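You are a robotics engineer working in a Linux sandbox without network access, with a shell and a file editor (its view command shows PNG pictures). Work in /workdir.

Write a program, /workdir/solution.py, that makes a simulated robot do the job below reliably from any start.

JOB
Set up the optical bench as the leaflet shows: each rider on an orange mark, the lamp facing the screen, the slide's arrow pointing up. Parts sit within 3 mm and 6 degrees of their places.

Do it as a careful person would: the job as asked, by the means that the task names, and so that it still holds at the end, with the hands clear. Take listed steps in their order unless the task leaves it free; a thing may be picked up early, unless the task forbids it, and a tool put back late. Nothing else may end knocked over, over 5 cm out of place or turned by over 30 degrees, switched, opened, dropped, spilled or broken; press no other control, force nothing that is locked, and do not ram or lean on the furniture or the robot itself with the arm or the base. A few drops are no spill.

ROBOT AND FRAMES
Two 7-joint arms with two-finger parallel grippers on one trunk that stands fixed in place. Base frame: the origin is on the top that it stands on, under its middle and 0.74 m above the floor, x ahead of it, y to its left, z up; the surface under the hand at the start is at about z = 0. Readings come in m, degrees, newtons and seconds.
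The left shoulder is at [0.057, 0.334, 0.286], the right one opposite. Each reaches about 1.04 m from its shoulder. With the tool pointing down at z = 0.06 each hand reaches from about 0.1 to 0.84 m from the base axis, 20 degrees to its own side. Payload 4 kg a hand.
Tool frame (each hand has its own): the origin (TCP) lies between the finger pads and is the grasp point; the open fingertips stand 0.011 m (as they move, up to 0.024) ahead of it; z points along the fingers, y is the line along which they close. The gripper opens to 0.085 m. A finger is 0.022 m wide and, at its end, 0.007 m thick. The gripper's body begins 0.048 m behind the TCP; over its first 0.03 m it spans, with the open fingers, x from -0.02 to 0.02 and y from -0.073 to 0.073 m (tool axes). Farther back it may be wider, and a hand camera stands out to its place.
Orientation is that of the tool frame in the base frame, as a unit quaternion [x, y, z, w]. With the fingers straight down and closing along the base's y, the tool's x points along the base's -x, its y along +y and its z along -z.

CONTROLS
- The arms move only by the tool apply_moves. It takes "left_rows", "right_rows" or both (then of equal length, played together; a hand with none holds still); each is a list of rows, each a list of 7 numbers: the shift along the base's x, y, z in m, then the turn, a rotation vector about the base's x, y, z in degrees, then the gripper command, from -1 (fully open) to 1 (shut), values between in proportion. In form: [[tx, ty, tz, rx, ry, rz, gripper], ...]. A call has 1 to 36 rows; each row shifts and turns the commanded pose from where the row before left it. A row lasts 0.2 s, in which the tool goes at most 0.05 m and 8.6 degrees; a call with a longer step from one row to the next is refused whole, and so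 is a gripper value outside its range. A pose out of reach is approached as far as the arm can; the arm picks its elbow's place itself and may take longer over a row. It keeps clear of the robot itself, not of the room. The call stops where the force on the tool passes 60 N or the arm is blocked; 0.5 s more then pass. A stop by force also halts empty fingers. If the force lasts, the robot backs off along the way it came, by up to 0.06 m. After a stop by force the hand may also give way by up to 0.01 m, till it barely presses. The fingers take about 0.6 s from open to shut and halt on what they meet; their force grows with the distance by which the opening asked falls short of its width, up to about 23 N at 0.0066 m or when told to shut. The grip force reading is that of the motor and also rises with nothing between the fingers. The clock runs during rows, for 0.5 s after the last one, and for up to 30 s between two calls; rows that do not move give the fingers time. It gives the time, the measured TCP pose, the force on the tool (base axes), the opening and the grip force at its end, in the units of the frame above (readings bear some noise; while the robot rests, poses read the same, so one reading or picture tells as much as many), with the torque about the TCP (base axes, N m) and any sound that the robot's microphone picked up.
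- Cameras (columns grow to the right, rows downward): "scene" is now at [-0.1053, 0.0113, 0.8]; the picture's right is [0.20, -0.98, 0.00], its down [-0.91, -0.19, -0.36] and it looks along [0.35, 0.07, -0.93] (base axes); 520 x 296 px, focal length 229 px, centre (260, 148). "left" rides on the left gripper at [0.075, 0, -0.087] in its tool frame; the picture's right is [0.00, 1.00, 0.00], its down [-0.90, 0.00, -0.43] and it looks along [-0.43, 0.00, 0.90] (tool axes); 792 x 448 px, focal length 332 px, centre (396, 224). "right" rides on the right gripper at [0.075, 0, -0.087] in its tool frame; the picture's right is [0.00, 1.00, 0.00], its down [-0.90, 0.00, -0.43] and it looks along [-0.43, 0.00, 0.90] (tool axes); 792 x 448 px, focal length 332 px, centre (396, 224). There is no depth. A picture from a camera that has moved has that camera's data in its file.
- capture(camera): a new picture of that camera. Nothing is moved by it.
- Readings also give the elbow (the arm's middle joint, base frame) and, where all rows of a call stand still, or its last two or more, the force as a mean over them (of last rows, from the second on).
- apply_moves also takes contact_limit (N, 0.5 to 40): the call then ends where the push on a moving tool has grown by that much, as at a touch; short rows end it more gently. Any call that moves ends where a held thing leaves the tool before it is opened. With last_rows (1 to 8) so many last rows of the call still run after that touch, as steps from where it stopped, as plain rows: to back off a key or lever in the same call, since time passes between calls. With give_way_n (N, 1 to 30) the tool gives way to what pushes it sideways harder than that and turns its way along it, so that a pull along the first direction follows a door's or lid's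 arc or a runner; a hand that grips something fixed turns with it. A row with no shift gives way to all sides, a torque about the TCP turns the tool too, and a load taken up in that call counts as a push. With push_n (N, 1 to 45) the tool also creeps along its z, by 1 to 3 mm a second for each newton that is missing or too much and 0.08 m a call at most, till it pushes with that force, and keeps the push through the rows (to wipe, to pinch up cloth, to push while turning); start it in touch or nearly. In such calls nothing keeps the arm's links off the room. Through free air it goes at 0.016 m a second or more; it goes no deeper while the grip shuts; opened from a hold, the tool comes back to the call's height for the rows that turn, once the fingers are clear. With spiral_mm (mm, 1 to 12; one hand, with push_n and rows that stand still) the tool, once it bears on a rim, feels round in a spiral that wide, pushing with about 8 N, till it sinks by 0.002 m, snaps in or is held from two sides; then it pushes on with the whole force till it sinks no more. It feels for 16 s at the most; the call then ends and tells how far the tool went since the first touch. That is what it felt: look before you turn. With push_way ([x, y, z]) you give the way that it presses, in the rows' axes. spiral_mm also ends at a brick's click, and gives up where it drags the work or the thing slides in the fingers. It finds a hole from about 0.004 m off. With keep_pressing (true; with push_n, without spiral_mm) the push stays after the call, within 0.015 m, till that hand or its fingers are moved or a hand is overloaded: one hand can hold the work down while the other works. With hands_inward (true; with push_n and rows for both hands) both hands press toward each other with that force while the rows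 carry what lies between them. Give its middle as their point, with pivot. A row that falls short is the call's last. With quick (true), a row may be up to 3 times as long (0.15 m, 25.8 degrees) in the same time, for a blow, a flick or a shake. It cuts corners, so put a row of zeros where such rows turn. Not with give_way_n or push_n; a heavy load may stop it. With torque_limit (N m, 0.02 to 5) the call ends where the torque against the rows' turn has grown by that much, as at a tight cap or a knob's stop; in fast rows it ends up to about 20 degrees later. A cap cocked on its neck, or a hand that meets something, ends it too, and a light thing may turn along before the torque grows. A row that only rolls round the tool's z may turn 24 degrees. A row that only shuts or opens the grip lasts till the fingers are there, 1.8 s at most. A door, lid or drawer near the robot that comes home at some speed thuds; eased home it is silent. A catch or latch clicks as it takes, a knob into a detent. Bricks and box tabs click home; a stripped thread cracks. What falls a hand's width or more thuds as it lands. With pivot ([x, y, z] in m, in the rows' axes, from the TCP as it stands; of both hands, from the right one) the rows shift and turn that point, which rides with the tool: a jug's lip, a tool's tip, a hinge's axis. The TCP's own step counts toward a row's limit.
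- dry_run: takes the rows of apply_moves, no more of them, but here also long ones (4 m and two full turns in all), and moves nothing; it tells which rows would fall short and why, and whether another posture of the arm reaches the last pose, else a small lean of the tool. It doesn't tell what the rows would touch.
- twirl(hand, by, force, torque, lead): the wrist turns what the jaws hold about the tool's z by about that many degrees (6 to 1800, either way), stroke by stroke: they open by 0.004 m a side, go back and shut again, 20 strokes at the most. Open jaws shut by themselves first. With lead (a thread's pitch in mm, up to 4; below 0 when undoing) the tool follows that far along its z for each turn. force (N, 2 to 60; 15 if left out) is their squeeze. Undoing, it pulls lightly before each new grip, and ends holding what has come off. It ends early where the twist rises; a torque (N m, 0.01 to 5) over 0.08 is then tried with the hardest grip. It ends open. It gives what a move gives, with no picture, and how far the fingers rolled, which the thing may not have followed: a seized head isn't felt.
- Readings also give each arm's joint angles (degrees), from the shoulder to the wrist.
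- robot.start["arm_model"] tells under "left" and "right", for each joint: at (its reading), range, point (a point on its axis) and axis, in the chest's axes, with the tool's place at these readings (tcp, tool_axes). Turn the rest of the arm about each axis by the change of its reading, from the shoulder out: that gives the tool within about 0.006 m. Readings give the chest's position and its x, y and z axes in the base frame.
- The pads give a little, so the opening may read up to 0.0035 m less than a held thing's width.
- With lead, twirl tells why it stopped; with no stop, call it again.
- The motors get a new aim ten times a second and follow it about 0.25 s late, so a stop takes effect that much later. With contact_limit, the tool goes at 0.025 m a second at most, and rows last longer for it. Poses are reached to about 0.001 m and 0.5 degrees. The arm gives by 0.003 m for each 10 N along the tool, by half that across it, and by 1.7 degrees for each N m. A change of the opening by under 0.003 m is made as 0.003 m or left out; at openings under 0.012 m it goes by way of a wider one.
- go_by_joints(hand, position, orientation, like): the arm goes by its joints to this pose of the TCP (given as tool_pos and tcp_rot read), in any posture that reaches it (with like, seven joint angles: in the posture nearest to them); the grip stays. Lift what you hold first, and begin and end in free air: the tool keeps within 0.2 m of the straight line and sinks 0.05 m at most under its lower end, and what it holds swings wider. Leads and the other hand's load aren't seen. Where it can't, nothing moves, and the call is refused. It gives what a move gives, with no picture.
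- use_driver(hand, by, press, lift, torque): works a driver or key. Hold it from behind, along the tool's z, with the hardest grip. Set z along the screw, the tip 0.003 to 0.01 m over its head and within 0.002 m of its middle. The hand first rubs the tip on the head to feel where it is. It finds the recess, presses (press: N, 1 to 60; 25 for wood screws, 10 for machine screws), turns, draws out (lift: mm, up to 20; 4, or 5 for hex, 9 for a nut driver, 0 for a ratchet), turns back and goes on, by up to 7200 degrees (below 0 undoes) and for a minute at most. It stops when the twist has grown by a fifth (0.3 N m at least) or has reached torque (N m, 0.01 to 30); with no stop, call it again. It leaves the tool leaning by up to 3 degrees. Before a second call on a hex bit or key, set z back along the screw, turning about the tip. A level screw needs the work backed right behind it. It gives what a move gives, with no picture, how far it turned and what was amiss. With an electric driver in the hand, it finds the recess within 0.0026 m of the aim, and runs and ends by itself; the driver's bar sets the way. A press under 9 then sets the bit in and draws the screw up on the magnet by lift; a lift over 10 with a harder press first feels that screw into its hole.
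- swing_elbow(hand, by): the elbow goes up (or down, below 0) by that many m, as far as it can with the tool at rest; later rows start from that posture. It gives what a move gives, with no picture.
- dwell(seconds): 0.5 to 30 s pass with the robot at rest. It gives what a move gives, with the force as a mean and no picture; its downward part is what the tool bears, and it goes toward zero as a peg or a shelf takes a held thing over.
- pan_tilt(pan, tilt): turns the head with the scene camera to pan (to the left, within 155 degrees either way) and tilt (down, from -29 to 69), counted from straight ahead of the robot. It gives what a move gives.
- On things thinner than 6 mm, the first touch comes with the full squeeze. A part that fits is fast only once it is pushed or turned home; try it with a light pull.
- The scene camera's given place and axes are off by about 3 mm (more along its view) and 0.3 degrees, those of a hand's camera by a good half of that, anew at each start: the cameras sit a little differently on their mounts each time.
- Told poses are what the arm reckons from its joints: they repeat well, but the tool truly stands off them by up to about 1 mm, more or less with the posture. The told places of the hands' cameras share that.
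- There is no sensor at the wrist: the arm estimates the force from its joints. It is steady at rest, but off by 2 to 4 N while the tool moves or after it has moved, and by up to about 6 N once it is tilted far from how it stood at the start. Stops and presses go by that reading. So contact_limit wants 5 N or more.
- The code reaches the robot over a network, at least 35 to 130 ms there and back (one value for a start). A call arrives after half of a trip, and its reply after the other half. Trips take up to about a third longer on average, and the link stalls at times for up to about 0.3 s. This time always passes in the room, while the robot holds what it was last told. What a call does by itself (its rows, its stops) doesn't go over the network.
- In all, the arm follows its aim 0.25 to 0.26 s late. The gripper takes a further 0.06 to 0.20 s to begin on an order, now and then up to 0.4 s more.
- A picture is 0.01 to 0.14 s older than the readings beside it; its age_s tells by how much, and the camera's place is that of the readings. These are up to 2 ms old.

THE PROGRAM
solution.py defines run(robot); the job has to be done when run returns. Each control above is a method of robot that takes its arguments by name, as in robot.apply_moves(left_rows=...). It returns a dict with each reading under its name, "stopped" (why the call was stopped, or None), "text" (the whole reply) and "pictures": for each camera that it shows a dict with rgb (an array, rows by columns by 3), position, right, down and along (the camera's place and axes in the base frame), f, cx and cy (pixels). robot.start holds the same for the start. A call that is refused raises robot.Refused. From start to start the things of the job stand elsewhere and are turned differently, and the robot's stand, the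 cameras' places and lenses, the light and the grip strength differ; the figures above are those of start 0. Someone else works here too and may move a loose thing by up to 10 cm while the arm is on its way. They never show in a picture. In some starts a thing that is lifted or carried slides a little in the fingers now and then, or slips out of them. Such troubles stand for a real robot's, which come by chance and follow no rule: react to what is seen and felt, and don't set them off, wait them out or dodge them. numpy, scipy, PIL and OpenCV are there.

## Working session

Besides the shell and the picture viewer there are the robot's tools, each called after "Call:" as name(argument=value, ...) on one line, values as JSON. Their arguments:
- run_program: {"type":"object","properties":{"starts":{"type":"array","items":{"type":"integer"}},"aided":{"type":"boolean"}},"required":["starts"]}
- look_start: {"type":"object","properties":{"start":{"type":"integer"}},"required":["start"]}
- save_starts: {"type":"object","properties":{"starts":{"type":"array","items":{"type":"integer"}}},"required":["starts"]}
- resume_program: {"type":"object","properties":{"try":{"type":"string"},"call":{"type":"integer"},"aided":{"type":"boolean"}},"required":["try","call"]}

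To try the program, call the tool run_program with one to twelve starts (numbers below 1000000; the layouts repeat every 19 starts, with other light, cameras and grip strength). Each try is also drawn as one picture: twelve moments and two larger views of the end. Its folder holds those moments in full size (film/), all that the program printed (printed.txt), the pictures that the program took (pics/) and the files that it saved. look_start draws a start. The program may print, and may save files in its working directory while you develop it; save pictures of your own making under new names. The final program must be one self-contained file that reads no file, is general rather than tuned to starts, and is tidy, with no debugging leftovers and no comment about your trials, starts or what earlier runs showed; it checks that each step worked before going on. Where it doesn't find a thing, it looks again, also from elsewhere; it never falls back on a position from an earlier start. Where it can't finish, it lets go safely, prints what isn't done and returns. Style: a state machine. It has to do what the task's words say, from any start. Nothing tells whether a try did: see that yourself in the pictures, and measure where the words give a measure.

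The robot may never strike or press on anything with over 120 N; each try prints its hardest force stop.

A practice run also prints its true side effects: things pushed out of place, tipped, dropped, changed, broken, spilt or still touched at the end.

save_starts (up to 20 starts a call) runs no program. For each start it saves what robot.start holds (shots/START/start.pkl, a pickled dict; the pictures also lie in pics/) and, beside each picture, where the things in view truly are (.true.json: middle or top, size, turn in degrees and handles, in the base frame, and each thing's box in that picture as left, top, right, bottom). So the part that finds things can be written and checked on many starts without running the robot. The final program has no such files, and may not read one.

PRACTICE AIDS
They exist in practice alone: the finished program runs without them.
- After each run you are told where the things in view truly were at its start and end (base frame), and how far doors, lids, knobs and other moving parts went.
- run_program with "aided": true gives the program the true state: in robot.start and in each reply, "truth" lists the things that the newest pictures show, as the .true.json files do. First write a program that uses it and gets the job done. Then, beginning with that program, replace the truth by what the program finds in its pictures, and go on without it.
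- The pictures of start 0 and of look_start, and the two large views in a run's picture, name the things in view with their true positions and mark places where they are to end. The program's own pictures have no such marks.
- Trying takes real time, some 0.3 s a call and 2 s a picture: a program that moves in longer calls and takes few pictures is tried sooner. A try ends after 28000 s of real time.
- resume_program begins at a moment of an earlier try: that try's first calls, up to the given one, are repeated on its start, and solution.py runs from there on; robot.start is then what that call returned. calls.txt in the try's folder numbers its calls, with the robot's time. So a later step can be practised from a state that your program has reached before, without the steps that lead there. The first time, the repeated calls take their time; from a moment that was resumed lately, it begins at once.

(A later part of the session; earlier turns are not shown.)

Call:
run_program(starts=[0,1,2,3,4,5,6,7,8,9,10,11], aided=true)

```text
start 0: the program ran to its end; ended at 27 s after 17 calls; force stops 0; side effects: none; picture: runs/006_start0/film.png
truly, at the start (base frame, m): optical rail middle [0.365, 0.002, 0.021], turned -79.0 degrees; rider middle [0.198, 0.41, 0.047], turned -92.0 degrees; rider middle [0.195, 0.32, 0.047], turned -92.0 degrees; rider middle [0.283, 0.407, 0.047], turned -92.0 degrees; rider middle [0.28, 0.317, 0.047], turned -92.0 degrees; ray lamp middle [0.397, -0.382, 0.049], turned -92.0 degrees; slide frame middle [0.267, -0.377, 0.043], turned -92.0 degrees; mounted lens middle [0.175, -0.382, 0.021], turned -161.0 degrees; screen clip middle [0.27, -0.287, 0.032], turned -92.0 degrees; arrow slide middle [0.374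, 0.417, 0.047], turned -92.0 degrees; white screen middle [0.37, 0.314, 0.057], turned -92.0 degrees; optics leaflet middle [0.567, 0.032, 0.133], turned -91.0 degrees; rider board middle [0.282, 0.362, 0.017], turned -92.0 degrees; optics board middle [0.329, -0.333, 0.011], turned -92.0 degrees
truly, at the end (base frame, m): optical rail middle [0.365, 0.002, 0.021], turned -79.0 degrees; rider middle [0.198, 0.41, 0.047], turned -92.0 degrees; rider middle [0.195, 0.32, 0.047], turned -92.0 degrees; rider middle [0.283, 0.407, 0.047], turned -92.0 degrees; rider middle [0.28, 0.317, 0.047], turned -92.0 degrees; ray lamp middle [0.397, -0.382, 0.049], turned -92.0 degrees; slide frame middle [0.267, -0.377, 0.043], turned -92.0 degrees; mounted lens middle [0.175, -0.382, 0.021], turned -161.0 degrees; screen clip middle [0.27, -0.287, 0.032], turned -92.0 degrees; arrow slide middle [0.374, 0.417, 0.047], turned -92.0 degrees; white screen middle [0.37, 0.314, 0.057], turned -92.0 degrees; optics board middle [0.329, -0.333, 0.011], turned -92.0 degrees; retort stand middle [0.588, -0.645, 0.25], turned -90.0 degrees
right go [ 0.4695 -0.22    0.3286] err mm [ 0.5 -0.5  0.1] deg [-0.1  0.1  0.1] F [1.5, -1.4, -1.4] w 0.0852 pics []
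left go [0.4695 0.22   0.3286] err mm [-0.9 -0.1  0.5] deg [0.4 0.1 0.2] F [-1.4, 0.7, 0.2] w 0.0852 pics []
right go [ 0.299  -0.12    0.3161] err mm [-1.2  0.1  0.7] deg [-0.  -0.4 -0.1] F [1.7, -0.6, -1.9] w 0.0852 pics []
right go [ 0.3226 -0.4     0.3179] err mm [0.5 0.9 0.4] deg [ 0.1  0.4 -0. ] F [2.2, -0.9, -0.7] w 0.0852 pics []
left go [0.299  0.12   0.3161] err mm [-0.1 -0.8  0.5] deg [-0.2 -0.2  0. ] F [0.0, 1.8, 0.6] w 0.0852 pics []
left go [0.3226 0.4    0.3179] err mm [ 0.6 -0.5 -0.2] deg [-0.2  0.2  0. ] F [-1.2, -0.1, 1.3] w 0.0852 pics []
left goj [0.232 0.232 0.389] err [-0.2  0.2 -0.1] [ 0.3 -0.1  0.1] q [-61.  18. -62. 105. -24. 105. -48.] dq [ 4.  0.  6. -1.  1.  1.  2.] t 11.2 None
left goj [0.4   0.083 0.508] err [-0.1  0.   0.4] [-0.1 -0.1  0.2] q [-58.   8. -62.  94. -53.  82. -86.] dq [ 4.  1.  4. -1.  1. -0. -0.] t 2.8 None

start 1: the program ran to its end; ended at 11 s after 13 calls; force stops 0; side effects: none; picture: runs/006_start1/film.png
truly, at the start (base frame, m): optical rail middle [0.266, 0.083, 0.021], turned -138.0 degrees; rider middle [0.225, 0.42, 0.047], turned -92.0 degrees; rider middle [0.222, 0.33, 0.047], turned -92.0 degrees; rider middle [0.31, 0.418, 0.047], turned -92.0 degrees; rider middle [0.307, 0.328, 0.047], turned -92.0 degrees; ray lamp middle [0.25, -0.029, 0.014], turned 146.0 degrees; slide frame middle [0.487, -0.393, 0.039], turned -79.0 degrees; mounted lens middle [0.297, -0.413, 0.015], turned -89.0 degrees; screen clip middle [0.308, -0.24, 0.032], turned -90.0 degrees; arrow slide middle [0.4, 0.428, 0.047], turned -92.0 degrees; white screen middle [0.397, 0.325, 0.057], turned -92.0 degrees; optics leaflet middle [0.618, -0.005, 0.133], turned -91.0 degrees; optics board middle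 [0.368, -0.285, 0.011], turned -90.0 degrees; rider board middle [0.308, 0.373, 0.017], turned -92.0 degrees
truly, at the end (base frame, m): optical rail middle [0.266, 0.083, 0.021], turned -138.0 degrees; rider middle [0.225, 0.42, 0.047], turned -92.0 degrees; rider middle [0.222, 0.33, 0.047], turned -92.0 degrees; rider middle [0.31, 0.418, 0.047], turned -92.0 degrees; rider middle [0.307, 0.328, 0.047], turned -92.0 degrees; ray lamp middle [0.25, -0.029, 0.014], turned 146.0 degrees; slide frame middle [0.487, -0.393, 0.039], turned -79.0 degrees; mounted lens middle [0.297, -0.413, 0.015], turned -89.0 degrees; screen clip middle [0.308, -0.24, 0.032], turned -90.0 degrees; arrow slide middle [0.4, 0.428, 0.047], turned -92.0 degrees; white screen middle [0.397, 0.325, 0.057], turned -92.0 degrees; rider board middle [0.308, 0.373, 0.017], turned -92.0 degrees; optics board middle [0.368, -0.285, 0.011], turned -90.0 degrees; orange t-shirt middle [0.338, 0.657, 0.026], its own corners (two of the hem, then the upper outer ends) [[0.283, 0.634, 0.006], [0.309, 0.681, 0.002], [0.347, 0.623, 0.001], [0.337, 0.803, 0.007]], the middle of its top edge [0.378, 0.695, 0.002], 20% lying open
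right go [ 0.4695 -0.22    0.3286] err mm [-0.1 -0.1 -0.3] deg [ 0.1 -0.1  0.1] F [-0.1, -1.0, 0.8] w 0.0853 pics []
left go [0.4695 0.22   0.3286] err mm [-0.6  0.2  0.2] deg [-0.1 -0.1  0.2] F [-0.8, 0.3, -1.8] w 0.0853 pics []
right go [ 0.299  -0.12    0.3161] err mm [-0.2 -0.4  0.4] deg [-0.2  0.1 -0.1] F [-0.1, -0.7, -0.3] w 0.0853 pics []
right go [ 0.3226 -0.4     0.3179] err mm [ 0.4 -0.1  0.3] deg [ 0.6  0.1 -0.2] F [-1.3, -0.3, 0.3] w 0.0853 pics []
left go [0.299  0.12   0.3161] err mm [-0.   0.1 -0.3] deg [0.1 0.1 0.1] F [-0.4, -0.7, -2.9] w 0.0853 pics []
left go [0.3226 0.4    0.3179] err mm [-0.   0.6  0.3] deg [ 0.1  0.1 -0.1] F [0.3, -0.5, -1.0] w 0.0853 pics []

start 2: the program ran to its end; ended at 13 s after 13 calls; force stops 0; side effects: none; picture: runs/006_start2/film.png
truly, at the start (base frame, m): optical rail middle [0.238, 0.004, 0.021], turned -92.0 degrees; rider middle [0.222, 0.389, 0.047], turned -91.0 degrees; rider middle [0.22, 0.299, 0.047], turned -91.0 degrees; rider middle [0.307, 0.387, 0.047], turned -91.0 degrees; rider middle [0.305, 0.297, 0.047], turned -91.0 degrees; slide frame middle [0.202, -0.38, 0.043], turned -93.0 degrees; mounted lens middle [0.336, -0.296, 0.053], turned -93.0 degrees; screen clip middle [0.206, -0.29, 0.032], turned -93.0 degrees; arrow slide middle [0.397, 0.399, 0.047], turned -91.0 degrees; white screen middle [0.395, 0.296, 0.057], turned -91.0 degrees; optics leaflet middle [0.512, 0.007, 0.133], turned -87.0 degrees; rider board middle [0.306, 0.342, 0.017], turned -91.0 degrees; optics board middle [0.264, -0.338, 0.011], turned -93.0 degrees
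truly, at the end (base frame, m): optical rail middle [0.238, 0.004, 0.021], turned -92.0 degrees; rider middle [0.222, 0.389, 0.047], turned -91.0 degrees; rider middle [0.22, 0.299, 0.047], turned -91.0 degrees; rider middle [0.307, 0.387, 0.047], turned -91.0 degrees; rider middle [0.305, 0.297, 0.047], turned -91.0 degrees; ray lamp middle [0.146, -0.425, 0.035], turned -156.0 degrees; slide frame middle [0.202, -0.38, 0.043], turned -93.0 degrees; mounted lens middle [0.336, -0.296, 0.053], turned -93.0 degrees; screen clip middle [0.206, -0.29, 0.032], turned -93.0 degrees; arrow slide middle [0.397, 0.399, 0.047], turned -91.0 degrees; white screen middle [0.395, 0.296, 0.057], turned -91.0 degrees; rider board middle [0.306, 0.342, 0.017], turned -91.0 degrees; optics board middle [0.264, -0.338, 0.011], turned -93.0 degrees; orange t-shirt middle [0.238, 0.607, 0.026], its own corners (two of the hem, then the upper outer ends) [[0.183, 0.584, 0.006], [0.209, 0.631, 0.002], [0.247, 0.573, 0.001], [0.237, 0.753, 0.007]], the middle of its top edge [0.278, 0.645, 0.002], 20% lying open; retort stand middle [0.538, -0.645, 0.25], turned -90.0 degrees
right go [ 0.4695 -0.22    0.3286] err mm [ 1.  -0.1  0.1] deg [ 0.4 -0.1  0.2] F [-0.6, -0.9, -0.4] w 0.0851 pics []
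left go [0.4695 0.22   0.3286] err mm [-0.2  1.1  0.4] deg [0.  0.1 0.2] F [1.0, 0.6, 0.8] w 0.0851 pics []
right go [ 0.299  -0.12    0.3161] err mm [ 1.4 -0.6  0.7] deg [-0.1 -0.1  0. ] F [1.0, 0.5, -0.9] w 0.0851 pics []
right go [ 0.3226 -0.4     0.3179] err mm [ 0.8 -1.   0.7] deg [ 0.2  0.2 -0. ] F [-0.4, 0.7, -0.5] w 0.0851 pics []
left go [0.299  0.12   0.3161] err mm [ 0.3 -1.1 -0.7] deg [-0.  -0.1 -0.3] F [0.7, 0.7, 1.7] w 0.0851 pics []
left go [0.3226 0.4    0.3179] err mm [-0.4  0.8  0.5] deg [-0.3  0.3  0. ] F [0.9, -0.7, 1.7] w 0.0851 pics []

start 3: the program ran to its end; ended at 14 s after 13 calls; force stops 0; side effects: none; picture: runs/006_start3/film.png
truly, at the start (base frame, m): optical rail middle [0.378, 0.049, 0.021], turned -84.0 degrees; rider middle [0.232, 0.429, 0.047], turned -81.0 degrees; rider middle [0.246, 0.34, 0.047], turned -81.0 degrees; rider middle [0.316, 0.442, 0.047], turned -81.0 degrees; rider middle [0.33, 0.353, 0.047], turned -81.0 degrees; ray lamp middle [0.279, -0.373, 0.035], turned 180.0 degrees; slide frame middle [0.354, -0.393, 0.039], turned 143.0 degrees; mounted lens middle [0.554, -0.221, 0.008], turned 83.0 degrees; screen clip middle [0.308, -0.24, 0.032], turned -90.0 degrees; arrow slide middle [0.403, 0.469, 0.047], turned -81.0 degrees; white screen middle [0.419, 0.367, 0.057], turned -81.0 degrees; optics leaflet middle [0.591, 0.153, 0.133], turned -91.0 degrees; rider board middle [0.323, 0.398, 0.017], turned -81.0 degrees; optics board middle [0.368, -0.285, 0.011], turned -90.0 degrees; orange t-shirt middle [0.338, 0.657, 0.026], its own corners (two of the hem, then the upper outer ends) [[0.283, 0.634, 0.006], [0.309, 0.681, 0.002], [0.347, 0.623, 0.001], [0.337, 0.803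, 0.007]], the middle of its top edge [0.378, 0.695, 0.002], 20% lying open
truly, at the end (base frame, m): optical rail middle [0.378, 0.049, 0.021], turned -84.0 degrees; rider middle [0.232, 0.429, 0.047], turned -81.0 degrees; rider middle [0.246, 0.34, 0.047], turned -81.0 degrees; rider middle [0.316, 0.442, 0.047], turned -81.0 degrees; rider middle [0.33, 0.353, 0.047], turned -81.0 degrees; ray lamp middle [0.279, -0.373, 0.035], turned 180.0 degrees; slide frame middle [0.354, -0.393, 0.039], turned 143.0 degrees; mounted lens middle [0.554, -0.221, 0.008], turned 83.0 degrees; screen clip middle [0.308, -0.24, 0.032], turned -90.0 degrees; arrow slide middle [0.403, 0.469, 0.047], turned -81.0 degrees; white screen middle [0.419, 0.367, 0.057], turned -81.0 degrees; rider board middle [0.323, 0.398, 0.017], turned -81.0 degrees; optics board middle [0.368, -0.285, 0.011], turned -90.0 degrees; orange t-shirt middle [0.338, 0.657, 0.026], its own corners (two of the hem, then the upper outer ends) [[0.283, 0.634, 0.006], [0.309, 0.681, 0.002], [0.347, 0.623, 0.001], [0.337, 0.803, 0.007]], the middle of its top edge [0.378, 0.695, 0.002], 20% lying open; optics leaflet middle [0.591, 0.153, 0.133], turned -91.0 degrees
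right go [ 0.4695 -0.22    0.3286] err mm [-0.4 -0.3 -0.1] deg [0.1 0.1 0.1] F [1.2, 0.0, 0.8] w 0.0852 pics []
left go [0.4695 0.22   0.3286] err mm [-0.   0.   0.7] deg [ 0.1  0.1 -0. ] F [1.3, 0.1, -2.0] w 0.0852 pics []
right go [ 0.299  -0.12    0.3161] err mm [ 1.3  0.1 -0. ] deg [ 0.1 -0.1 -0. ] F [1.2, 0.6, -0.4] w 0.0852 pics []
right go [ 0.3226 -0.4     0.3179] err mm [-0.1  0.5  0.7] deg [-0.1  0.2  0. ] F [0.6, 1.1, 0.4] w 0.0852 pics []
left go [0.299  0.12   0.3161] err mm [-0.   0.4  0.4] deg [ 0.3 -0.1  0.2] F [0.4, -2.5, -0.9] w 0.0852 pics []
left go [0.3226 0.4    0.3179] err mm [ 0.5 -1.2 -0.2] deg [-0.3  0.1 -0.2] F [0.5, -1.4, 1.3] w 0.0852 pics []

start 4: the program ran to its end; ended at 14 s after 13 calls; force stops 0; side effects: none; picture: runs/006_start4/film.png
truly, at the start (base frame, m): optical rail middle [0.298, 0.054, 0.021], turned -127.0 degrees; rider middle [0.206, 0.411, 0.047], turned -81.0 degrees; rider middle [0.221, 0.323, 0.047], turned -81.0 degrees; rider middle [0.29, 0.425, 0.047], turned -81.0 degrees; rider middle [0.305, 0.336, 0.047], turned -81.0 degrees; ray lamp middle [0.459, -0.334, 0.05], turned -7.0 degrees; slide frame middle [0.308, -0.33, 0.043], turned -90.0 degrees; mounted lens middle [0.438, -0.24, 0.053], turned -90.0 degrees; screen clip middle [0.308, -0.24, 0.032], turned -90.0 degrees; arrow slide middle [0.377, 0.452, 0.047], turned -81.0 degrees; white screen middle [0.393, 0.351, 0.057], turned -81.0 degrees; optics leaflet middle [0.602, 0.124, 0.133], turned -90.0 degrees; rider board middle [0.297, 0.381, 0.017], turned -81.0 degrees; optics board middle [0.368, -0.285, 0.011], turned -90.0 degrees; orange t-shirt middle [0.338, 0.657, 0.026], its own corners (two of the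 hem, then the upper outer ends) [[0.283, 0.634, 0.006], [0.309, 0.681, 0.002], [0.347, 0.623, 0.001], [0.337, 0.803, 0.007]], the middle of its top edge [0.378, 0.695, 0.002], 20% lying open
truly, at the end (base frame, m): optical rail middle [0.298, 0.054, 0.021], turned -127.0 degrees; rider middle [0.206, 0.411, 0.047], turned -81.0 degrees; rider middle [0.221, 0.323, 0.047], turned -81.0 degrees; rider middle [0.29, 0.425, 0.047], turned -81.0 degrees; rider middle [0.305, 0.336, 0.047], turned -81.0 degrees; ray lamp middle [0.459, -0.334, 0.05], turned -7.0 degrees; slide frame middle [0.308, -0.33, 0.043], turned -90.0 degrees; mounted lens middle [0.438, -0.24, 0.053], turned -90.0 degrees; screen clip middle [0.308, -0.24, 0.032], turned -90.0 degrees; arrow slide middle [0.377, 0.452, 0.047], turned -81.0 degrees; white screen middle [0.393, 0.351, 0.057], turned -81.0 degrees; rider board middle [0.297, 0.381, 0.017], turned -81.0 degrees; optics board middle [0.368, -0.285, 0.011], turned -90.0 degrees; orange t-shirt middle [0.338, 0.657, 0.026], its own corners (two of the hem, then the upper outer ends) [[0.283, 0.634, 0.006], [0.309, 0.681, 0.002], [0.347, 0.623, 0.001], [0.337, 0.803, 0.007]], the middle of its top edge [0.378, 0.695, 0.002], 20% lying open
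right go [ 0.4695 -0.22    0.3286] err mm [-0.5 -0.2 -0.2] deg [ 0.2 -0.1  0.2] F [1.7, 0.4, 0.0] w 0.0853 pics []
left go [0.4695 0.22   0.3286] err mm [-0.1  0.5 -0.2] deg [-0.1 -0.1  0. ] F [0.8, 0.8, -0.7] w 0.0853 pics []
right go [ 0.299  -0.12    0.3161] err mm [ 0.8 -0.6 -0.3] deg [-0.2 -0.2 -0.1] F [0.2, -2.1, 0.1] w 0.0853 pics []
right go [ 0.3226 -0.4     0.3179] err mm [-0.2  1.1  0.6] deg [0.  0.1 0.1] F [1.2, -1.4, -0.9] w 0.0853 pics []
left go [0.299  0.12   0.3161] err mm [-0.1  0.1  0.1] deg [ 0.1 -0.1  0.2] F [2.4, 0.5, 1.0] w 0.0853 pics []
left go [0.3226 0.4    0.3179] err mm [ 1.  -1.  -0.1] deg [-0.1  0.4  0.1] F [1.1, 0.1, -0.4] w 0.0853 pics []

start 5: the program ran to its end; ended at 14 s after 13 calls; force stops 0; side effects: none; picture: runs/006_start5/film.png
truly, at the start (base frame, m): optical rail middle [0.286, 0.093, 0.021], turned 43.0 degrees; rider middle [0.21, 0.445, 0.047], turned -90.0 degrees; rider middle [0.21, 0.355, 0.047], turned -90.0 degrees; rider middle [0.295, 0.446, 0.047], turned -90.0 degrees; rider middle [0.295, 0.356, 0.047], turned -90.0 degrees; ray lamp middle [0.383, -0.347, 0.049], turned -92.0 degrees; slide frame middle [0.253, -0.342, 0.043], turned -92.0 degrees; mounted lens middle [0.423, -0.223, 0.041], turned -89.0 degrees; screen clip middle [0.257, -0.252, 0.032], turned -92.0 degrees; arrow slide middle [0.384, 0.459, 0.047], turned -90.0 degrees; white screen middle [0.385, 0.356, 0.057], turned -90.0 degrees; rider board middle [0.295, 0.401, 0.017], turned -90.0 degrees; optics leaflet middle [0.581, 0.013, 0.133], turned -90.0 degrees; orange t-shirt middle [0.288, 0.657, 0.026], its own corners (two of the hem, then the upper outer ends) [[0.233, 0.634, 0.006], [0.259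, 0.681, 0.002], [0.297, 0.623, 0.001], [0.287, 0.803, 0.007]], the middle of its top edge [0.328, 0.695, 0.002], 20% lying open; optics board middle [0.315, -0.299, 0.011], turned -92.0 degrees
truly, at the end (base frame, m): optical rail middle [0.286, 0.093, 0.021], turned 43.0 degrees; rider middle [0.21, 0.445, 0.047], turned -90.0 degrees; rider middle [0.21, 0.355, 0.047], turned -90.0 degrees; rider middle [0.295, 0.446, 0.047], turned -90.0 degrees; rider middle [0.295, 0.356, 0.047], turned -90.0 degrees; ray lamp middle [0.383, -0.347, 0.049], turned -92.0 degrees; slide frame middle [0.253, -0.342, 0.043], turned -92.0 degrees; mounted lens middle [0.423, -0.223, 0.041], turned -89.0 degrees; screen clip middle [0.257, -0.252, 0.032], turned -92.0 degrees; arrow slide middle [0.384, 0.459, 0.047], turned -90.0 degrees; white screen middle [0.385, 0.356, 0.057], turned -90.0 degrees; rider board middle [0.295, 0.401, 0.017], turned -90.0 degrees; optics board middle [0.315, -0.299, 0.011], turned -92.0 degrees; orange t-shirt middle [0.288, 0.657, 0.026], its own corners (two of the hem, then the upper outer ends) [[0.233, 0.634, 0.006], [0.259, 0.681, 0.002], [0.297, 0.623, 0.001], [0.287, 0.803, 0.007]], the middle of its top edge [0.328, 0.695, 0.002], 20% lying open; retort stand middle [0.588, -0.595, 0.25], turned -90.0 degrees
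right go [ 0.4695 -0.22    0.3286] err mm [-0.   0.1 -0.6] deg [ 0.2  0.1 -0.2] F [-0.6, 0.7, 2.0] w 0.0852 pics []
left go [0.4695 0.22   0.3286] err mm [-0.4 -0.8  0. ] deg [ 0.2 -0.2  0.1] F [-0.3, -1.5, 1.4] w 0.0852 pics []
right go [ 0.299  -0.12    0.3161] err mm [-0.7  0.4  0.7] deg [-0.2  0.   0.1] F [-1.8, 0.0, 0.1] w 0.0852 pics []
right go [ 0.3226 -0.4     0.3179] err mm [ 1.2 -1.4 -0.3] deg [ 0.5 -0.3  0.3] F [-0.4, 0.6, 0.8] w 0.0852 pics []
left go [0.299  0.12   0.3161] err mm [1.  0.2 0.6] deg [-0.4  0.  -0.1] F [1.6, -0.4, 0.8] w 0.0852 pics []
left go [0.3226 0.4    0.3179] err mm [-0.6  1.1  0. ] deg [ 0.  -0.1  0.1] F [0.7, -0.1, 1.1] w 0.0852 pics []

start 6: the program ran to its end; ended at 13 s after 13 calls; force stops 0; side effects: none; picture: runs/006_start6/film.png
truly, at the start (base frame, m): optical rail middle [0.291, 0.048, 0.021], turned 62.0 degrees; rider middle [0.19, 0.416, 0.047], turned -90.0 degrees; rider middle [0.19, 0.326, 0.047], turned -90.0 degrees; rider middle [0.275, 0.416, 0.047], turned -90.0 degrees; rider middle [0.275, 0.326, 0.047], turned -90.0 degrees; ray lamp middle [0.388, -0.332, 0.049], turned -90.0 degrees; slide frame middle [0.258, -0.33, 0.043], turned -90.0 degrees; mounted lens middle [0.393, -0.496, 0.008], turned -157.0 degrees; screen clip middle [0.258, -0.24, 0.032], turned -90.0 degrees; arrow slide middle [0.365, 0.428, 0.047], turned -90.0 degrees; white screen middle [0.365, 0.325, 0.057], turned -90.0 degrees; optics leaflet middle [0.571, 0.152, 0.133], turned -94.0 degrees; rider board middle [0.275, 0.371, 0.017], turned -90.0 degrees; optics board middle [0.318, -0.285, 0.011], turned -90.0 degrees; orange t-shirt middle [0.288, 0.657, 0.026], its own corners (two of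 the hem, then the upper outer ends) [[0.233, 0.634, 0.006], [0.259, 0.681, 0.002], [0.297, 0.623, 0.001], [0.287, 0.803, 0.007]], the middle of its top edge [0.328, 0.695, 0.002], 20% lying open
truly, at the end (base frame, m): optical rail middle [0.291, 0.048, 0.021], turned 62.0 degrees; rider middle [0.19, 0.416, 0.047], turned -90.0 degrees; rider middle [0.19, 0.326, 0.047], turned -90.0 degrees; rider middle [0.275, 0.416, 0.047], turned -90.0 degrees; rider middle [0.275, 0.326, 0.047], turned -90.0 degrees; ray lamp middle [0.388, -0.332, 0.049], turned -90.0 degrees; slide frame middle [0.258, -0.33, 0.043], turned -90.0 degrees; mounted lens middle [0.393, -0.496, 0.008], turned -157.0 degrees; screen clip middle [0.258, -0.24, 0.032], turned -90.0 degrees; arrow slide middle [0.365, 0.428, 0.047], turned -90.0 degrees; white screen middle [0.365, 0.325, 0.057], turned -90.0 degrees; rider board middle [0.275, 0.371, 0.017], turned -90.0 degrees; optics board middle [0.318, -0.285, 0.011], turned -90.0 degrees; orange t-shirt middle [0.288, 0.657, 0.026], its own corners (two of the hem, then the upper outer ends) [[0.233, 0.634, 0.006], [0.259, 0.681, 0.002], [0.297, 0.623, 0.001], [0.287, 0.803, 0.007]], the middle of its top edge [0.328, 0.695, 0.002], 20% lying open; optics leaflet middle [0.571, 0.152, 0.133], turned -94.0 degrees; retort stand middle [0.588, -0.595, 0.25], turned -90.0 degrees
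right go [ 0.4695 -0.22    0.3286] err mm [ 0.2 -0.3 -0.1] deg [0.  0.1 0. ] F [0.6, 1.1, -0.7] w 0.0851 pics []
left go [0.4695 0.22   0.3286] err mm [-0.7  0.4 -0.1] deg [ 0.2 -0.4  0.2] F [0.9, 0.0, -0.7] w 0.0851 pics []
right go [ 0.299  -0.12    0.3161] err mm [-0.9  0.6  0.2] deg [ 0.1 -0.2 -0.1] F [1.2, -0.8, 1.3] w 0.0851 pics []
right go [ 0.3226 -0.4     0.3179] err mm [ 1.2 -1.  -0.1] deg [ 0.3 -0.1 -0. ] F [0.1, 0.1, -0.1] w 0.0851 pics []
left go [0.299  0.12   0.3161] err mm [-0.6 -0.2 -0.1] deg [ 0.2  0.2 -0.3] F [-0.7, -0.1, 0.0] w 0.0851 pics []
left go [0.3226 0.4    0.3179] err mm [1.  0.1 0. ] deg [0.  0.2 0.1] F [-1.0, -0.7, -1.8] w 0.0851 pics []

start 7: the program ran to its end; ended at 16 s after 14 calls; force stops 0; side effects: none; picture: runs/006_start7/film.png
truly, at the start (base frame, m): optical rail middle [0.21, -0.052, 0.021], turned -65.0 degrees; rider middle [0.322, 0.328, 0.047], turned -90.0 degrees; rider middle [0.322, 0.238, 0.047], turned -90.0 degrees; rider middle [0.407, 0.328, 0.047], turned -90.0 degrees; rider middle [0.407, 0.238, 0.047], turned -90.0 degrees; ray lamp middle [0.402, -0.432, 0.049], turned -90.0 degrees; slide frame middle [0.193, -0.45, 0.039], turned -75.0 degrees; mounted lens middle [0.402, -0.342, 0.053], turned -90.0 degrees; screen clip middle [0.272, -0.342, 0.032], turned -90.0 degrees; arrow slide middle [0.497, 0.342, 0.047], turned -90.0 degrees; white screen middle [0.497, 0.239, 0.057], turned -90.0 degrees; optics leaflet middle [0.576, -0.07, 0.133], turned -90.0 degrees; optics board middle [0.332, -0.387, 0.011], turned -90.0 degrees; rider board middle [0.407, 0.283, 0.017], turned -90.0 degrees
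truly, at the end (base frame, m): optical rail middle [0.21, -0.052, 0.021], turned -65.0 degrees; rider middle [0.322, 0.328, 0.047], turned -90.0 degrees; rider middle [0.322, 0.238, 0.047], turned -90.0 degrees; rider middle [0.407, 0.328, 0.047], turned -90.0 degrees; rider middle [0.407, 0.238, 0.047], turned -90.0 degrees; ray lamp middle [0.402, -0.432, 0.049], turned -90.0 degrees; slide frame middle [0.193, -0.45, 0.039], turned -75.0 degrees; mounted lens middle [0.402, -0.342, 0.053], turned -90.0 degrees; screen clip middle [0.272, -0.342, 0.032], turned -90.0 degrees; arrow slide middle [0.497, 0.342, 0.047], turned -90.0 degrees; white screen middle [0.497, 0.239, 0.057], turned -90.0 degrees; optics board middle [0.332, -0.387, 0.011], turned -90.0 degrees; orange t-shirt middle [0.288, 0.557, 0.026], its own corners (two of the hem, then the upper outer ends) [[0.233, 0.534, 0.006], [0.259, 0.581, 0.002], [0.297, 0.523, 0.001], [0.287, 0.703, 0.007]], the middle of its top edge [0.328, 0.595, 0.002], 20% lying open; rider board middle [0.407, 0.283, 0.017], turned -90.0 degrees
left go [0.42 0.3  0.33] err mm [-0.7  0.5  0. ] deg [-0.1 -0.1  0.1] F [-0.1, 0.1, 0.9] w 0.0853 pics []
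right go [ 0.4695 -0.22    0.3286] err mm [ 0.1  0.5 -0.5] deg [-0.1 -0.2 -0.1] F [1.3, 1.1, -0.1] w 0.0853 pics []
left go [0.4695 0.22   0.3286] err mm [0.5 1.  0.6] deg [ 0.1 -0.3  0.1] F [1.5, -0.3, 0.8] w 0.0853 pics []
right go [ 0.299  -0.12    0.3161] err mm [-0.6  0.6  0.2] deg [0.  0.4 0.2] F [2.1, 1.6, 2.7] w 0.0853 pics []
right go [ 0.3226 -0.4     0.3179] err mm [ 0.6 -1.2 -0.2] deg [ 0.2 -0.1  0.1] F [1.1, 0.9, -0.3] w 0.0853 pics []
left go [0.299  0.12   0.3161] err mm [-0.1 -0.9 -0.5] deg [-0.2  0.2 -0.1] F [1.0, -0.1, 1.4] w 0.0853 pics []
left go [0.3226 0.4    0.3179] err mm [ 0.2 -0.6 -0.1] deg [ 0.2  0.1 -0.1] F [0.5, 0.2, 0.8] w 0.0853 pics []

start 8: the program ran to its end; ended at 15 s after 13 calls; force stops 0; side effects: none; picture: runs/006_start8/film.png
truly, at the start (base frame, m): optical rail middle [0.284, 0.043, 0.021], turned 126.0 degrees; rider middle [0.213, 0.422, 0.047], turned -80.0 degrees; rider middle [0.228, 0.333, 0.047], turned -80.0 degrees; rider middle [0.297, 0.436, 0.047], turned -80.0 degrees; rider middle [0.312, 0.347, 0.047], turned -80.0 degrees; ray lamp middle [0.382, -0.36, 0.05], turned -82.0 degrees; slide frame middle [0.327, -0.318, 0.043], turned -83.0 degrees; mounted lens middle [0.485, -0.344, 0.03], turned -84.0 degrees; screen clip middle [0.328, -0.228, 0.032], turned -90.0 degrees; arrow slide middle [0.383, 0.463, 0.047], turned -80.0 degrees; white screen middle [0.4, 0.362, 0.057], turned -80.0 degrees; rider board middle [0.304, 0.391, 0.017], turned -80.0 degrees; optics leaflet middle [0.619, 0.12, 0.133], turned -93.0 degrees; optics board middle [0.387, -0.273, 0.011], turned -90.0 degrees
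truly, at the end (base frame, m): optical rail middle [0.284, 0.043, 0.021], turned 126.0 degrees; rider middle [0.213, 0.422, 0.047], turned -80.0 degrees; rider middle [0.228, 0.333, 0.047], turned -80.0 degrees; rider middle [0.297, 0.436, 0.047], turned -80.0 degrees; rider middle [0.312, 0.347, 0.047], turned -80.0 degrees; ray lamp middle [0.382, -0.36, 0.05], turned -82.0 degrees; slide frame middle [0.327, -0.318, 0.043], turned -83.0 degrees; mounted lens middle [0.485, -0.344, 0.03], turned -84.0 degrees; screen clip middle [0.328, -0.228, 0.032], turned -90.0 degrees; arrow slide middle [0.383, 0.463, 0.047], turned -80.0 degrees; white screen middle [0.4, 0.362, 0.057], turned -80.0 degrees; rider board middle [0.304, 0.391, 0.017], turned -80.0 degrees; optics board middle [0.387, -0.273, 0.011], turned -90.0 degrees; orange t-shirt middle [0.338, 0.657, 0.026], its own corners (two of the hem, then the upper outer ends) [[0.283, 0.634, 0.006], [0.308, 0.681, 0.002], [0.347, 0.623, 0.001], [0.336, 0.803, 0.007]], the middle of its top edge [0.377, 0.695, 0.002], 20% lying open
right go [ 0.4695 -0.22    0.3286] err mm [-0.2 -0.7 -0.2] deg [-0.1  0.1  0.1] F [-2.6, 1.1, 0.2] w 0.0852 pics []
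left go [0.4695 0.22   0.3286] err mm [-0.2  0.7  0.4] deg [-0.1 -0.1  0.1] F [0.1, -0.2, -0.6] w 0.0852 pics []
right go [ 0.299  -0.12    0.3161] err mm [-0.7 -0.1  1.3] deg [ 0.1 -0.3 -0.2] F [-1.1, 0.3, -0.3] w 0.0852 pics []
right go [ 0.3226 -0.4     0.3179] err mm [ 1.1 -0.8  0. ] deg [ 0.5  0.4 -0.1] F [-2.1, 2.3, 0.1] w 0.0852 pics []
left go [0.299  0.12   0.3161] err mm [-0.6  0.3  0.3] deg [ 0.2 -0.2 -0.3] F [0.9, 1.8, 1.2] w 0.0852 pics []
left go [0.3226 0.4    0.3179] err mm [ 1.5 -1.5 -0.4] deg [ 0.1  0.4 -0. ] F [-0.4, 1.4, 0.4] w 0.0852 pics []

start 9: the program ran to its end; ended at 15 s after 13 calls; force stops 0; side effects: none; picture: runs/006_start9/film.png
truly, at the start (base frame, m): optical rail middle [0.215, 0.045, 0.021], turned 105.0 degrees; rider middle [0.254, 0.439, 0.047], turned -94.0 degrees; rider middle [0.248, 0.35, 0.047], turned -94.0 degrees; rider middle [0.338, 0.434, 0.047], turned -94.0 degrees; rider middle [0.333, 0.344, 0.047], turned -94.0 degrees; ray lamp middle [0.443, -0.367, 0.035], turned 54.0 degrees; slide frame middle [0.258, -0.33, 0.043], turned -90.0 degrees; mounted lens middle [0.388, -0.24, 0.053], turned -90.0 degrees; screen clip middle [0.258, -0.24, 0.032], turned -90.0 degrees; arrow slide middle [0.429, 0.442, 0.047], turned -94.0 degrees; white screen middle [0.423, 0.339, 0.057], turned -94.0 degrees; optics leaflet middle [0.581, 0.051, 0.133], turned -90.0 degrees; rider board middle [0.336, 0.389, 0.017], turned -94.0 degrees; optics board middle [0.318, -0.285, 0.011], turned -90.0 degrees
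truly, at the end (base frame, m): optical rail middle [0.215, 0.045, 0.021], turned 105.0 degrees; rider middle [0.254, 0.439, 0.047], turned -94.0 degrees; rider middle [0.248, 0.35, 0.047], turned -94.0 degrees; rider middle [0.338, 0.434, 0.047], turned -94.0 degrees; rider middle [0.333, 0.344, 0.047], turned -94.0 degrees; ray lamp middle [0.443, -0.367, 0.035], turned 54.0 degrees; slide frame middle [0.258, -0.33, 0.043], turned -90.0 degrees; mounted lens middle [0.388, -0.24, 0.053], turned -90.0 degrees; screen clip middle [0.258, -0.24, 0.032], turned -90.0 degrees; arrow slide middle [0.429, 0.442, 0.047], turned -94.0 degrees; white screen middle [0.423, 0.339, 0.057], turned -94.0 degrees; rider board middle [0.336, 0.389, 0.017], turned -94.0 degrees; optics board middle [0.318, -0.285, 0.011], turned -90.0 degrees; orange t-shirt middle [0.288, 0.657, 0.026], its own corners (two of the hem, then the upper outer ends) [[0.233, 0.634, 0.006], [0.259, 0.681, 0.002], [0.297, 0.623, 0.001], [0.287, 0.803, 0.007]], the middle of its top edge [0.328, 0.695, 0.002], 20% lying open; retort stand middle [0.588, -0.595, 0.25], turned -90.0 degrees
right go [ 0.4695 -0.22    0.3286] err mm [-0.   0.8  0.3] deg [0.1 0.1 0.2] F [-1.0, -0.2, -0.1] w 0.0853 pics []
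left go [0.4695 0.22   0.3286] err mm [-0.5  0.5 -0.8] deg [ 0.4 -0.1  0.2] F [-0.6, 0.7, -1.2] w 0.0853 pics []
right go [ 0.299  -0.12    0.3161] err mm [ 1.1 -0.9 -0.5] deg [-0.1 -0.2 -0.1] F [0.9, 2.3, 0.6] w 0.0853 pics []
right go [ 0.3226 -0.4     0.3179] err mm [-1.1 -0.1  0. ] deg [ 0.2  0.1 -0. ] F [-0.1, 1.0, 0.9] w 0.0853 pics []
left go [0.299  0.12   0.3161] err mm [-0.  -0.1 -0.5] deg [-0.1  0.  -0.2] F [-1.7, 0.1, -0.3] w 0.0853 pics []
left go [0.3226 0.4    0.3179] err mm [0.6 0.6 0.7] deg [-0.4  0.4  0.3] F [-2.5, -0.7, -0.2] w 0.0853 pics []

start 10: the program ran to its end; ended at 12 s after 13 calls; force stops 0; side effects: none; picture: runs/006_start10/film.png
truly, at the start (base frame, m): optical rail middle [0.285, 0.031, 0.021], turned -46.0 degrees; rider middle [0.213, 0.389, 0.047], turned -79.0 degrees; rider middle [0.231, 0.301, 0.047], turned -79.0 degrees; rider middle [0.296, 0.406, 0.047], turned -79.0 degrees; rider middle [0.314, 0.318, 0.047], turned -79.0 degrees; ray lamp middle [0.436, -0.316, 0.049], turned -91.0 degrees; slide frame middle [0.288, -0.376, 0.039], turned -157.0 degrees; mounted lens middle [0.383, -0.339, 0.03], turned 111.0 degrees; screen clip middle [0.308, -0.223, 0.032], turned -91.0 degrees; arrow slide middle [0.382, 0.437, 0.047], turned -79.0 degrees; white screen middle [0.402, 0.336, 0.057], turned -79.0 degrees; optics leaflet middle [0.589, 0.068, 0.133], turned -88.0 degrees; optics board middle [0.367, -0.269, 0.011], turned -91.0 degrees; rider board middle [0.305, 0.362, 0.017], turned -79.0 degrees
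truly, at the end (base frame, m): optical rail middle [0.285, 0.031, 0.021], turned -46.0 degrees; rider middle [0.213, 0.389, 0.047], turned -79.0 degrees; rider middle [0.231, 0.301, 0.047], turned -79.0 degrees; rider middle [0.296, 0.406, 0.047], turned -79.0 degrees; rider middle [0.314, 0.318, 0.047], turned -79.0 degrees; ray lamp middle [0.436, -0.316, 0.049], turned -91.0 degrees; slide frame middle [0.288, -0.376, 0.039], turned -157.0 degrees; mounted lens middle [0.383, -0.339, 0.03], turned 111.0 degrees; screen clip middle [0.308, -0.223, 0.032], turned -91.0 degrees; arrow slide middle [0.382, 0.437, 0.047], turned -79.0 degrees; white screen middle [0.402, 0.336, 0.057], turned -79.0 degrees; rider board middle [0.305, 0.362, 0.017], turned -79.0 degrees; optics board middle [0.367, -0.269, 0.011], turned -91.0 degrees; orange t-shirt middle [0.338, 0.657, 0.026], its own corners (two of the hem, then the upper outer ends) [[0.283, 0.634, 0.006], [0.309, 0.681, 0.002], [0.347, 0.623, 0.001], [0.337, 0.803, 0.007]], the middle of its top edge [0.378, 0.695, 0.002], 20% lying open
right go [ 0.4695 -0.22    0.3286] err mm [-0.1 -0.2  1. ] deg [0.2 0.1 0.1] F [1.0, -0.6, -1.0] w 0.0852 pics []
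left go [0.4695 0.22   0.3286] err mm [-0.6  0.3  0.8] deg [ 0.2 -0.1  0.1] F [2.2, 0.5, 0.7] w 0.0852 pics []
right go [ 0.299  -0.12    0.3161] err mm [-1.   0.2  0.1] deg [-0.3 -0.4  0. ] F [0.5, -1.1, -0.2] w 0.0852 pics []
right go [ 0.3226 -0.4     0.3179] err mm [ 0.9  0.2 -0.2] deg [ 0.5 -0.1 -0.1] F [1.2, 0.3, -1.3] w 0.0852 pics []
left go [0.299  0.12   0.3161] err mm [ 1.5  0.1 -0.5] deg [ 0.2 -0.1 -0. ] F [2.2, 2.2, -1.7] w 0.0852 pics []
left go [0.3226 0.4    0.3179] err mm [-0.2 -1.1 -0.2] deg [-0.   0.2 -0.1] F [3.0, 1.3, -0.4] w 0.0852 pics []

start 11: the program ran to its end; ended at 11 s after 13 calls; force stops 0; side effects: none; picture: runs/006_start11/film.png
truly, at the start (base frame, m): optical rail middle [0.259, 0.022, 0.021], turned 128.0 degrees; rider middle [0.386, 0.435, 0.047], turned -85.0 degrees; rider middle [0.394, 0.345, 0.047], turned -85.0 degrees; rider middle [0.47, 0.443, 0.047], turned -85.0 degrees; rider middle [0.479, 0.353, 0.047], turned -85.0 degrees; ray lamp middle [0.444, -0.335, 0.049], turned -83.0 degrees; slide frame middle [0.315, -0.35, 0.043], turned -83.0 degrees; mounted lens middle [0.492, -0.161, 0.021], turned 42.0 degrees; screen clip middle [0.303, -0.26, 0.032], turned -83.0 degrees; arrow slide middle [0.559, 0.464, 0.047], turned -85.0 degrees; white screen middle [0.569, 0.362, 0.057], turned -85.0 degrees; optics leaflet middle [0.627, 0.048, 0.133], turned -88.0 degrees; optics board middle [0.368, -0.297, 0.011], turned -83.0 degrees; rider board middle [0.475, 0.398, 0.017], turned -85.0 degrees
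truly, at the end (base frame, m): optical rail middle [0.259, 0.022, 0.021], turned 128.0 degrees; rider middle [0.386, 0.435, 0.047], turned -85.0 degrees; rider middle [0.394, 0.345, 0.047], turned -85.0 degrees; rider middle [0.47, 0.443, 0.047], turned -85.0 degrees; rider middle [0.479, 0.353, 0.047], turned -85.0 degrees; ray lamp middle [0.444, -0.335, 0.049], turned -83.0 degrees; slide frame middle [0.315, -0.35, 0.043], turned -83.0 degrees; mounted lens middle [0.492, -0.161, 0.021], turned 42.0 degrees; screen clip middle [0.303, -0.26, 0.032], turned -83.0 degrees; arrow slide middle [0.559, 0.464, 0.047], turned -85.0 degrees; white screen middle [0.569, 0.362, 0.057], turned -85.0 degrees; optics board middle [0.368, -0.297, 0.011], turned -83.0 degrees; rider board middle [0.475, 0.398, 0.017], turned -85.0 degrees; orange t-shirt middle [0.338, 0.657, 0.026], its own corners (two of the hem, then the upper outer ends) [[0.283, 0.634, 0.006], [0.308, 0.681, 0.002], [0.347, 0.623, 0.001], [0.336, 0.803, 0.007]], the middle of its top edge [0.377, 0.695, 0.002], 20% lying open
right go [ 0.4695 -0.22    0.3286] err mm [-0.  -0.2 -0.2] deg [ 0.3 -0.1 -0.2] F [-1.5, -0.2, 1.0] w 0.0851 pics []
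left go [0.4695 0.22   0.3286] err mm [ 0.1 -0.1 -0.9] deg [ 0.3  0.4 -0. ] F [-0.5, -1.1, 0.2] w 0.0851 pics []
right go [ 0.299  -0.12    0.3161] err mm [-0.7  1.  -0.5] deg [-0.1  0.1  0.1] F [-0.5, -1.4, 1.8] w 0.0851 pics []
right go [ 0.3226 -0.4     0.3179] err mm [ 0.6 -0.8  0.8] deg [ 0.2 -0.2  0.1] F [-1.1, 0.1, 0.9] w 0.0851 pics []
left go [0.299  0.12   0.3161] err mm [-0.2 -0.2  0.4] deg [ 0.1 -0.2 -0.1] F [-0.1, -1.8, -0.4] w 0.0851 pics []
left go [0.3226 0.4    0.3179] err mm [ 1.5 -0.6 -0.1] deg [-0.5  0.4 -0.1] F [-0.4, -2.5, 0.9] w 0.0851 pics []
```

```bash
cd /workdir && ls -la && wc -l src/*.py *.py
```

```text
total 120
drwxr-xr-x  8 agent agent  4096 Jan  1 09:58 .
drwxr-xr-x 22 root  root   4096 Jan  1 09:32 ..
drwxr-xr-x  2 agent agent  4096 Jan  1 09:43 __pycache__
-rw-r--r--  1 agent agent   282 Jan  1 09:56 build.py
-rw-r--r--  1 agent agent   573 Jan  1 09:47 crop.py
-rw-r--r--  1 agent agent  4825 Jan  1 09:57 dv.py
-rw-r--r--  1 agent agent   808 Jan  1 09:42 k0.py
-rw-r--r--  1 agent agent  4510 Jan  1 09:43 lib0.py
-rw-r--r--  1 agent agent   459 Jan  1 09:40 mont.py
drwxr-xr-x  2 agent agent  4096 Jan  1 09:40 pics
drwxr-xr-x 18 agent agent  4096 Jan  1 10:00 runs
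drwxr-xr-x 21 agent agent  4096 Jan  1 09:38 shots
-rw-r--r--  1 agent agent 23213 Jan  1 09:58 sol.py
-rw-r--r--  1 agent agent   933 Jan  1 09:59 solution.py
drwxr-xr-x  2 agent agent  4096 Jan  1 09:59 src
drwxr-xr-x  3 agent agent  4096 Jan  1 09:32 start0
-rw-r--r--  1 agent agent  1108 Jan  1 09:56 t1.py
-rw-r--r--  1 agent agent  1740 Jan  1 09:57 t2.py
-rw-r--r--  1 agent agent  1365 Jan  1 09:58 t3.py
-rw-r--r--  1 agent agent  1012 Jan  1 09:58 t4.py
-rw-r--r--  1 agent agent  1763 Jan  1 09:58 t5.py
-rw-r--r--  1 agent agent   776 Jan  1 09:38 tab.py
  171 src/a_geometry.py
  108 src/b_models.py
  240 src/c_vision.py
    6 build.py
   10 crop.py
   81 dv.py
   15 k0.py
   84 lib0.py
    9 mont.py
  519 sol.py
   21 solution.py
   19 t1.py
   29 t2.py
   28 t3.py
   22 t4.py
   32 t5.py
   16 tab.py
 1410 total
```

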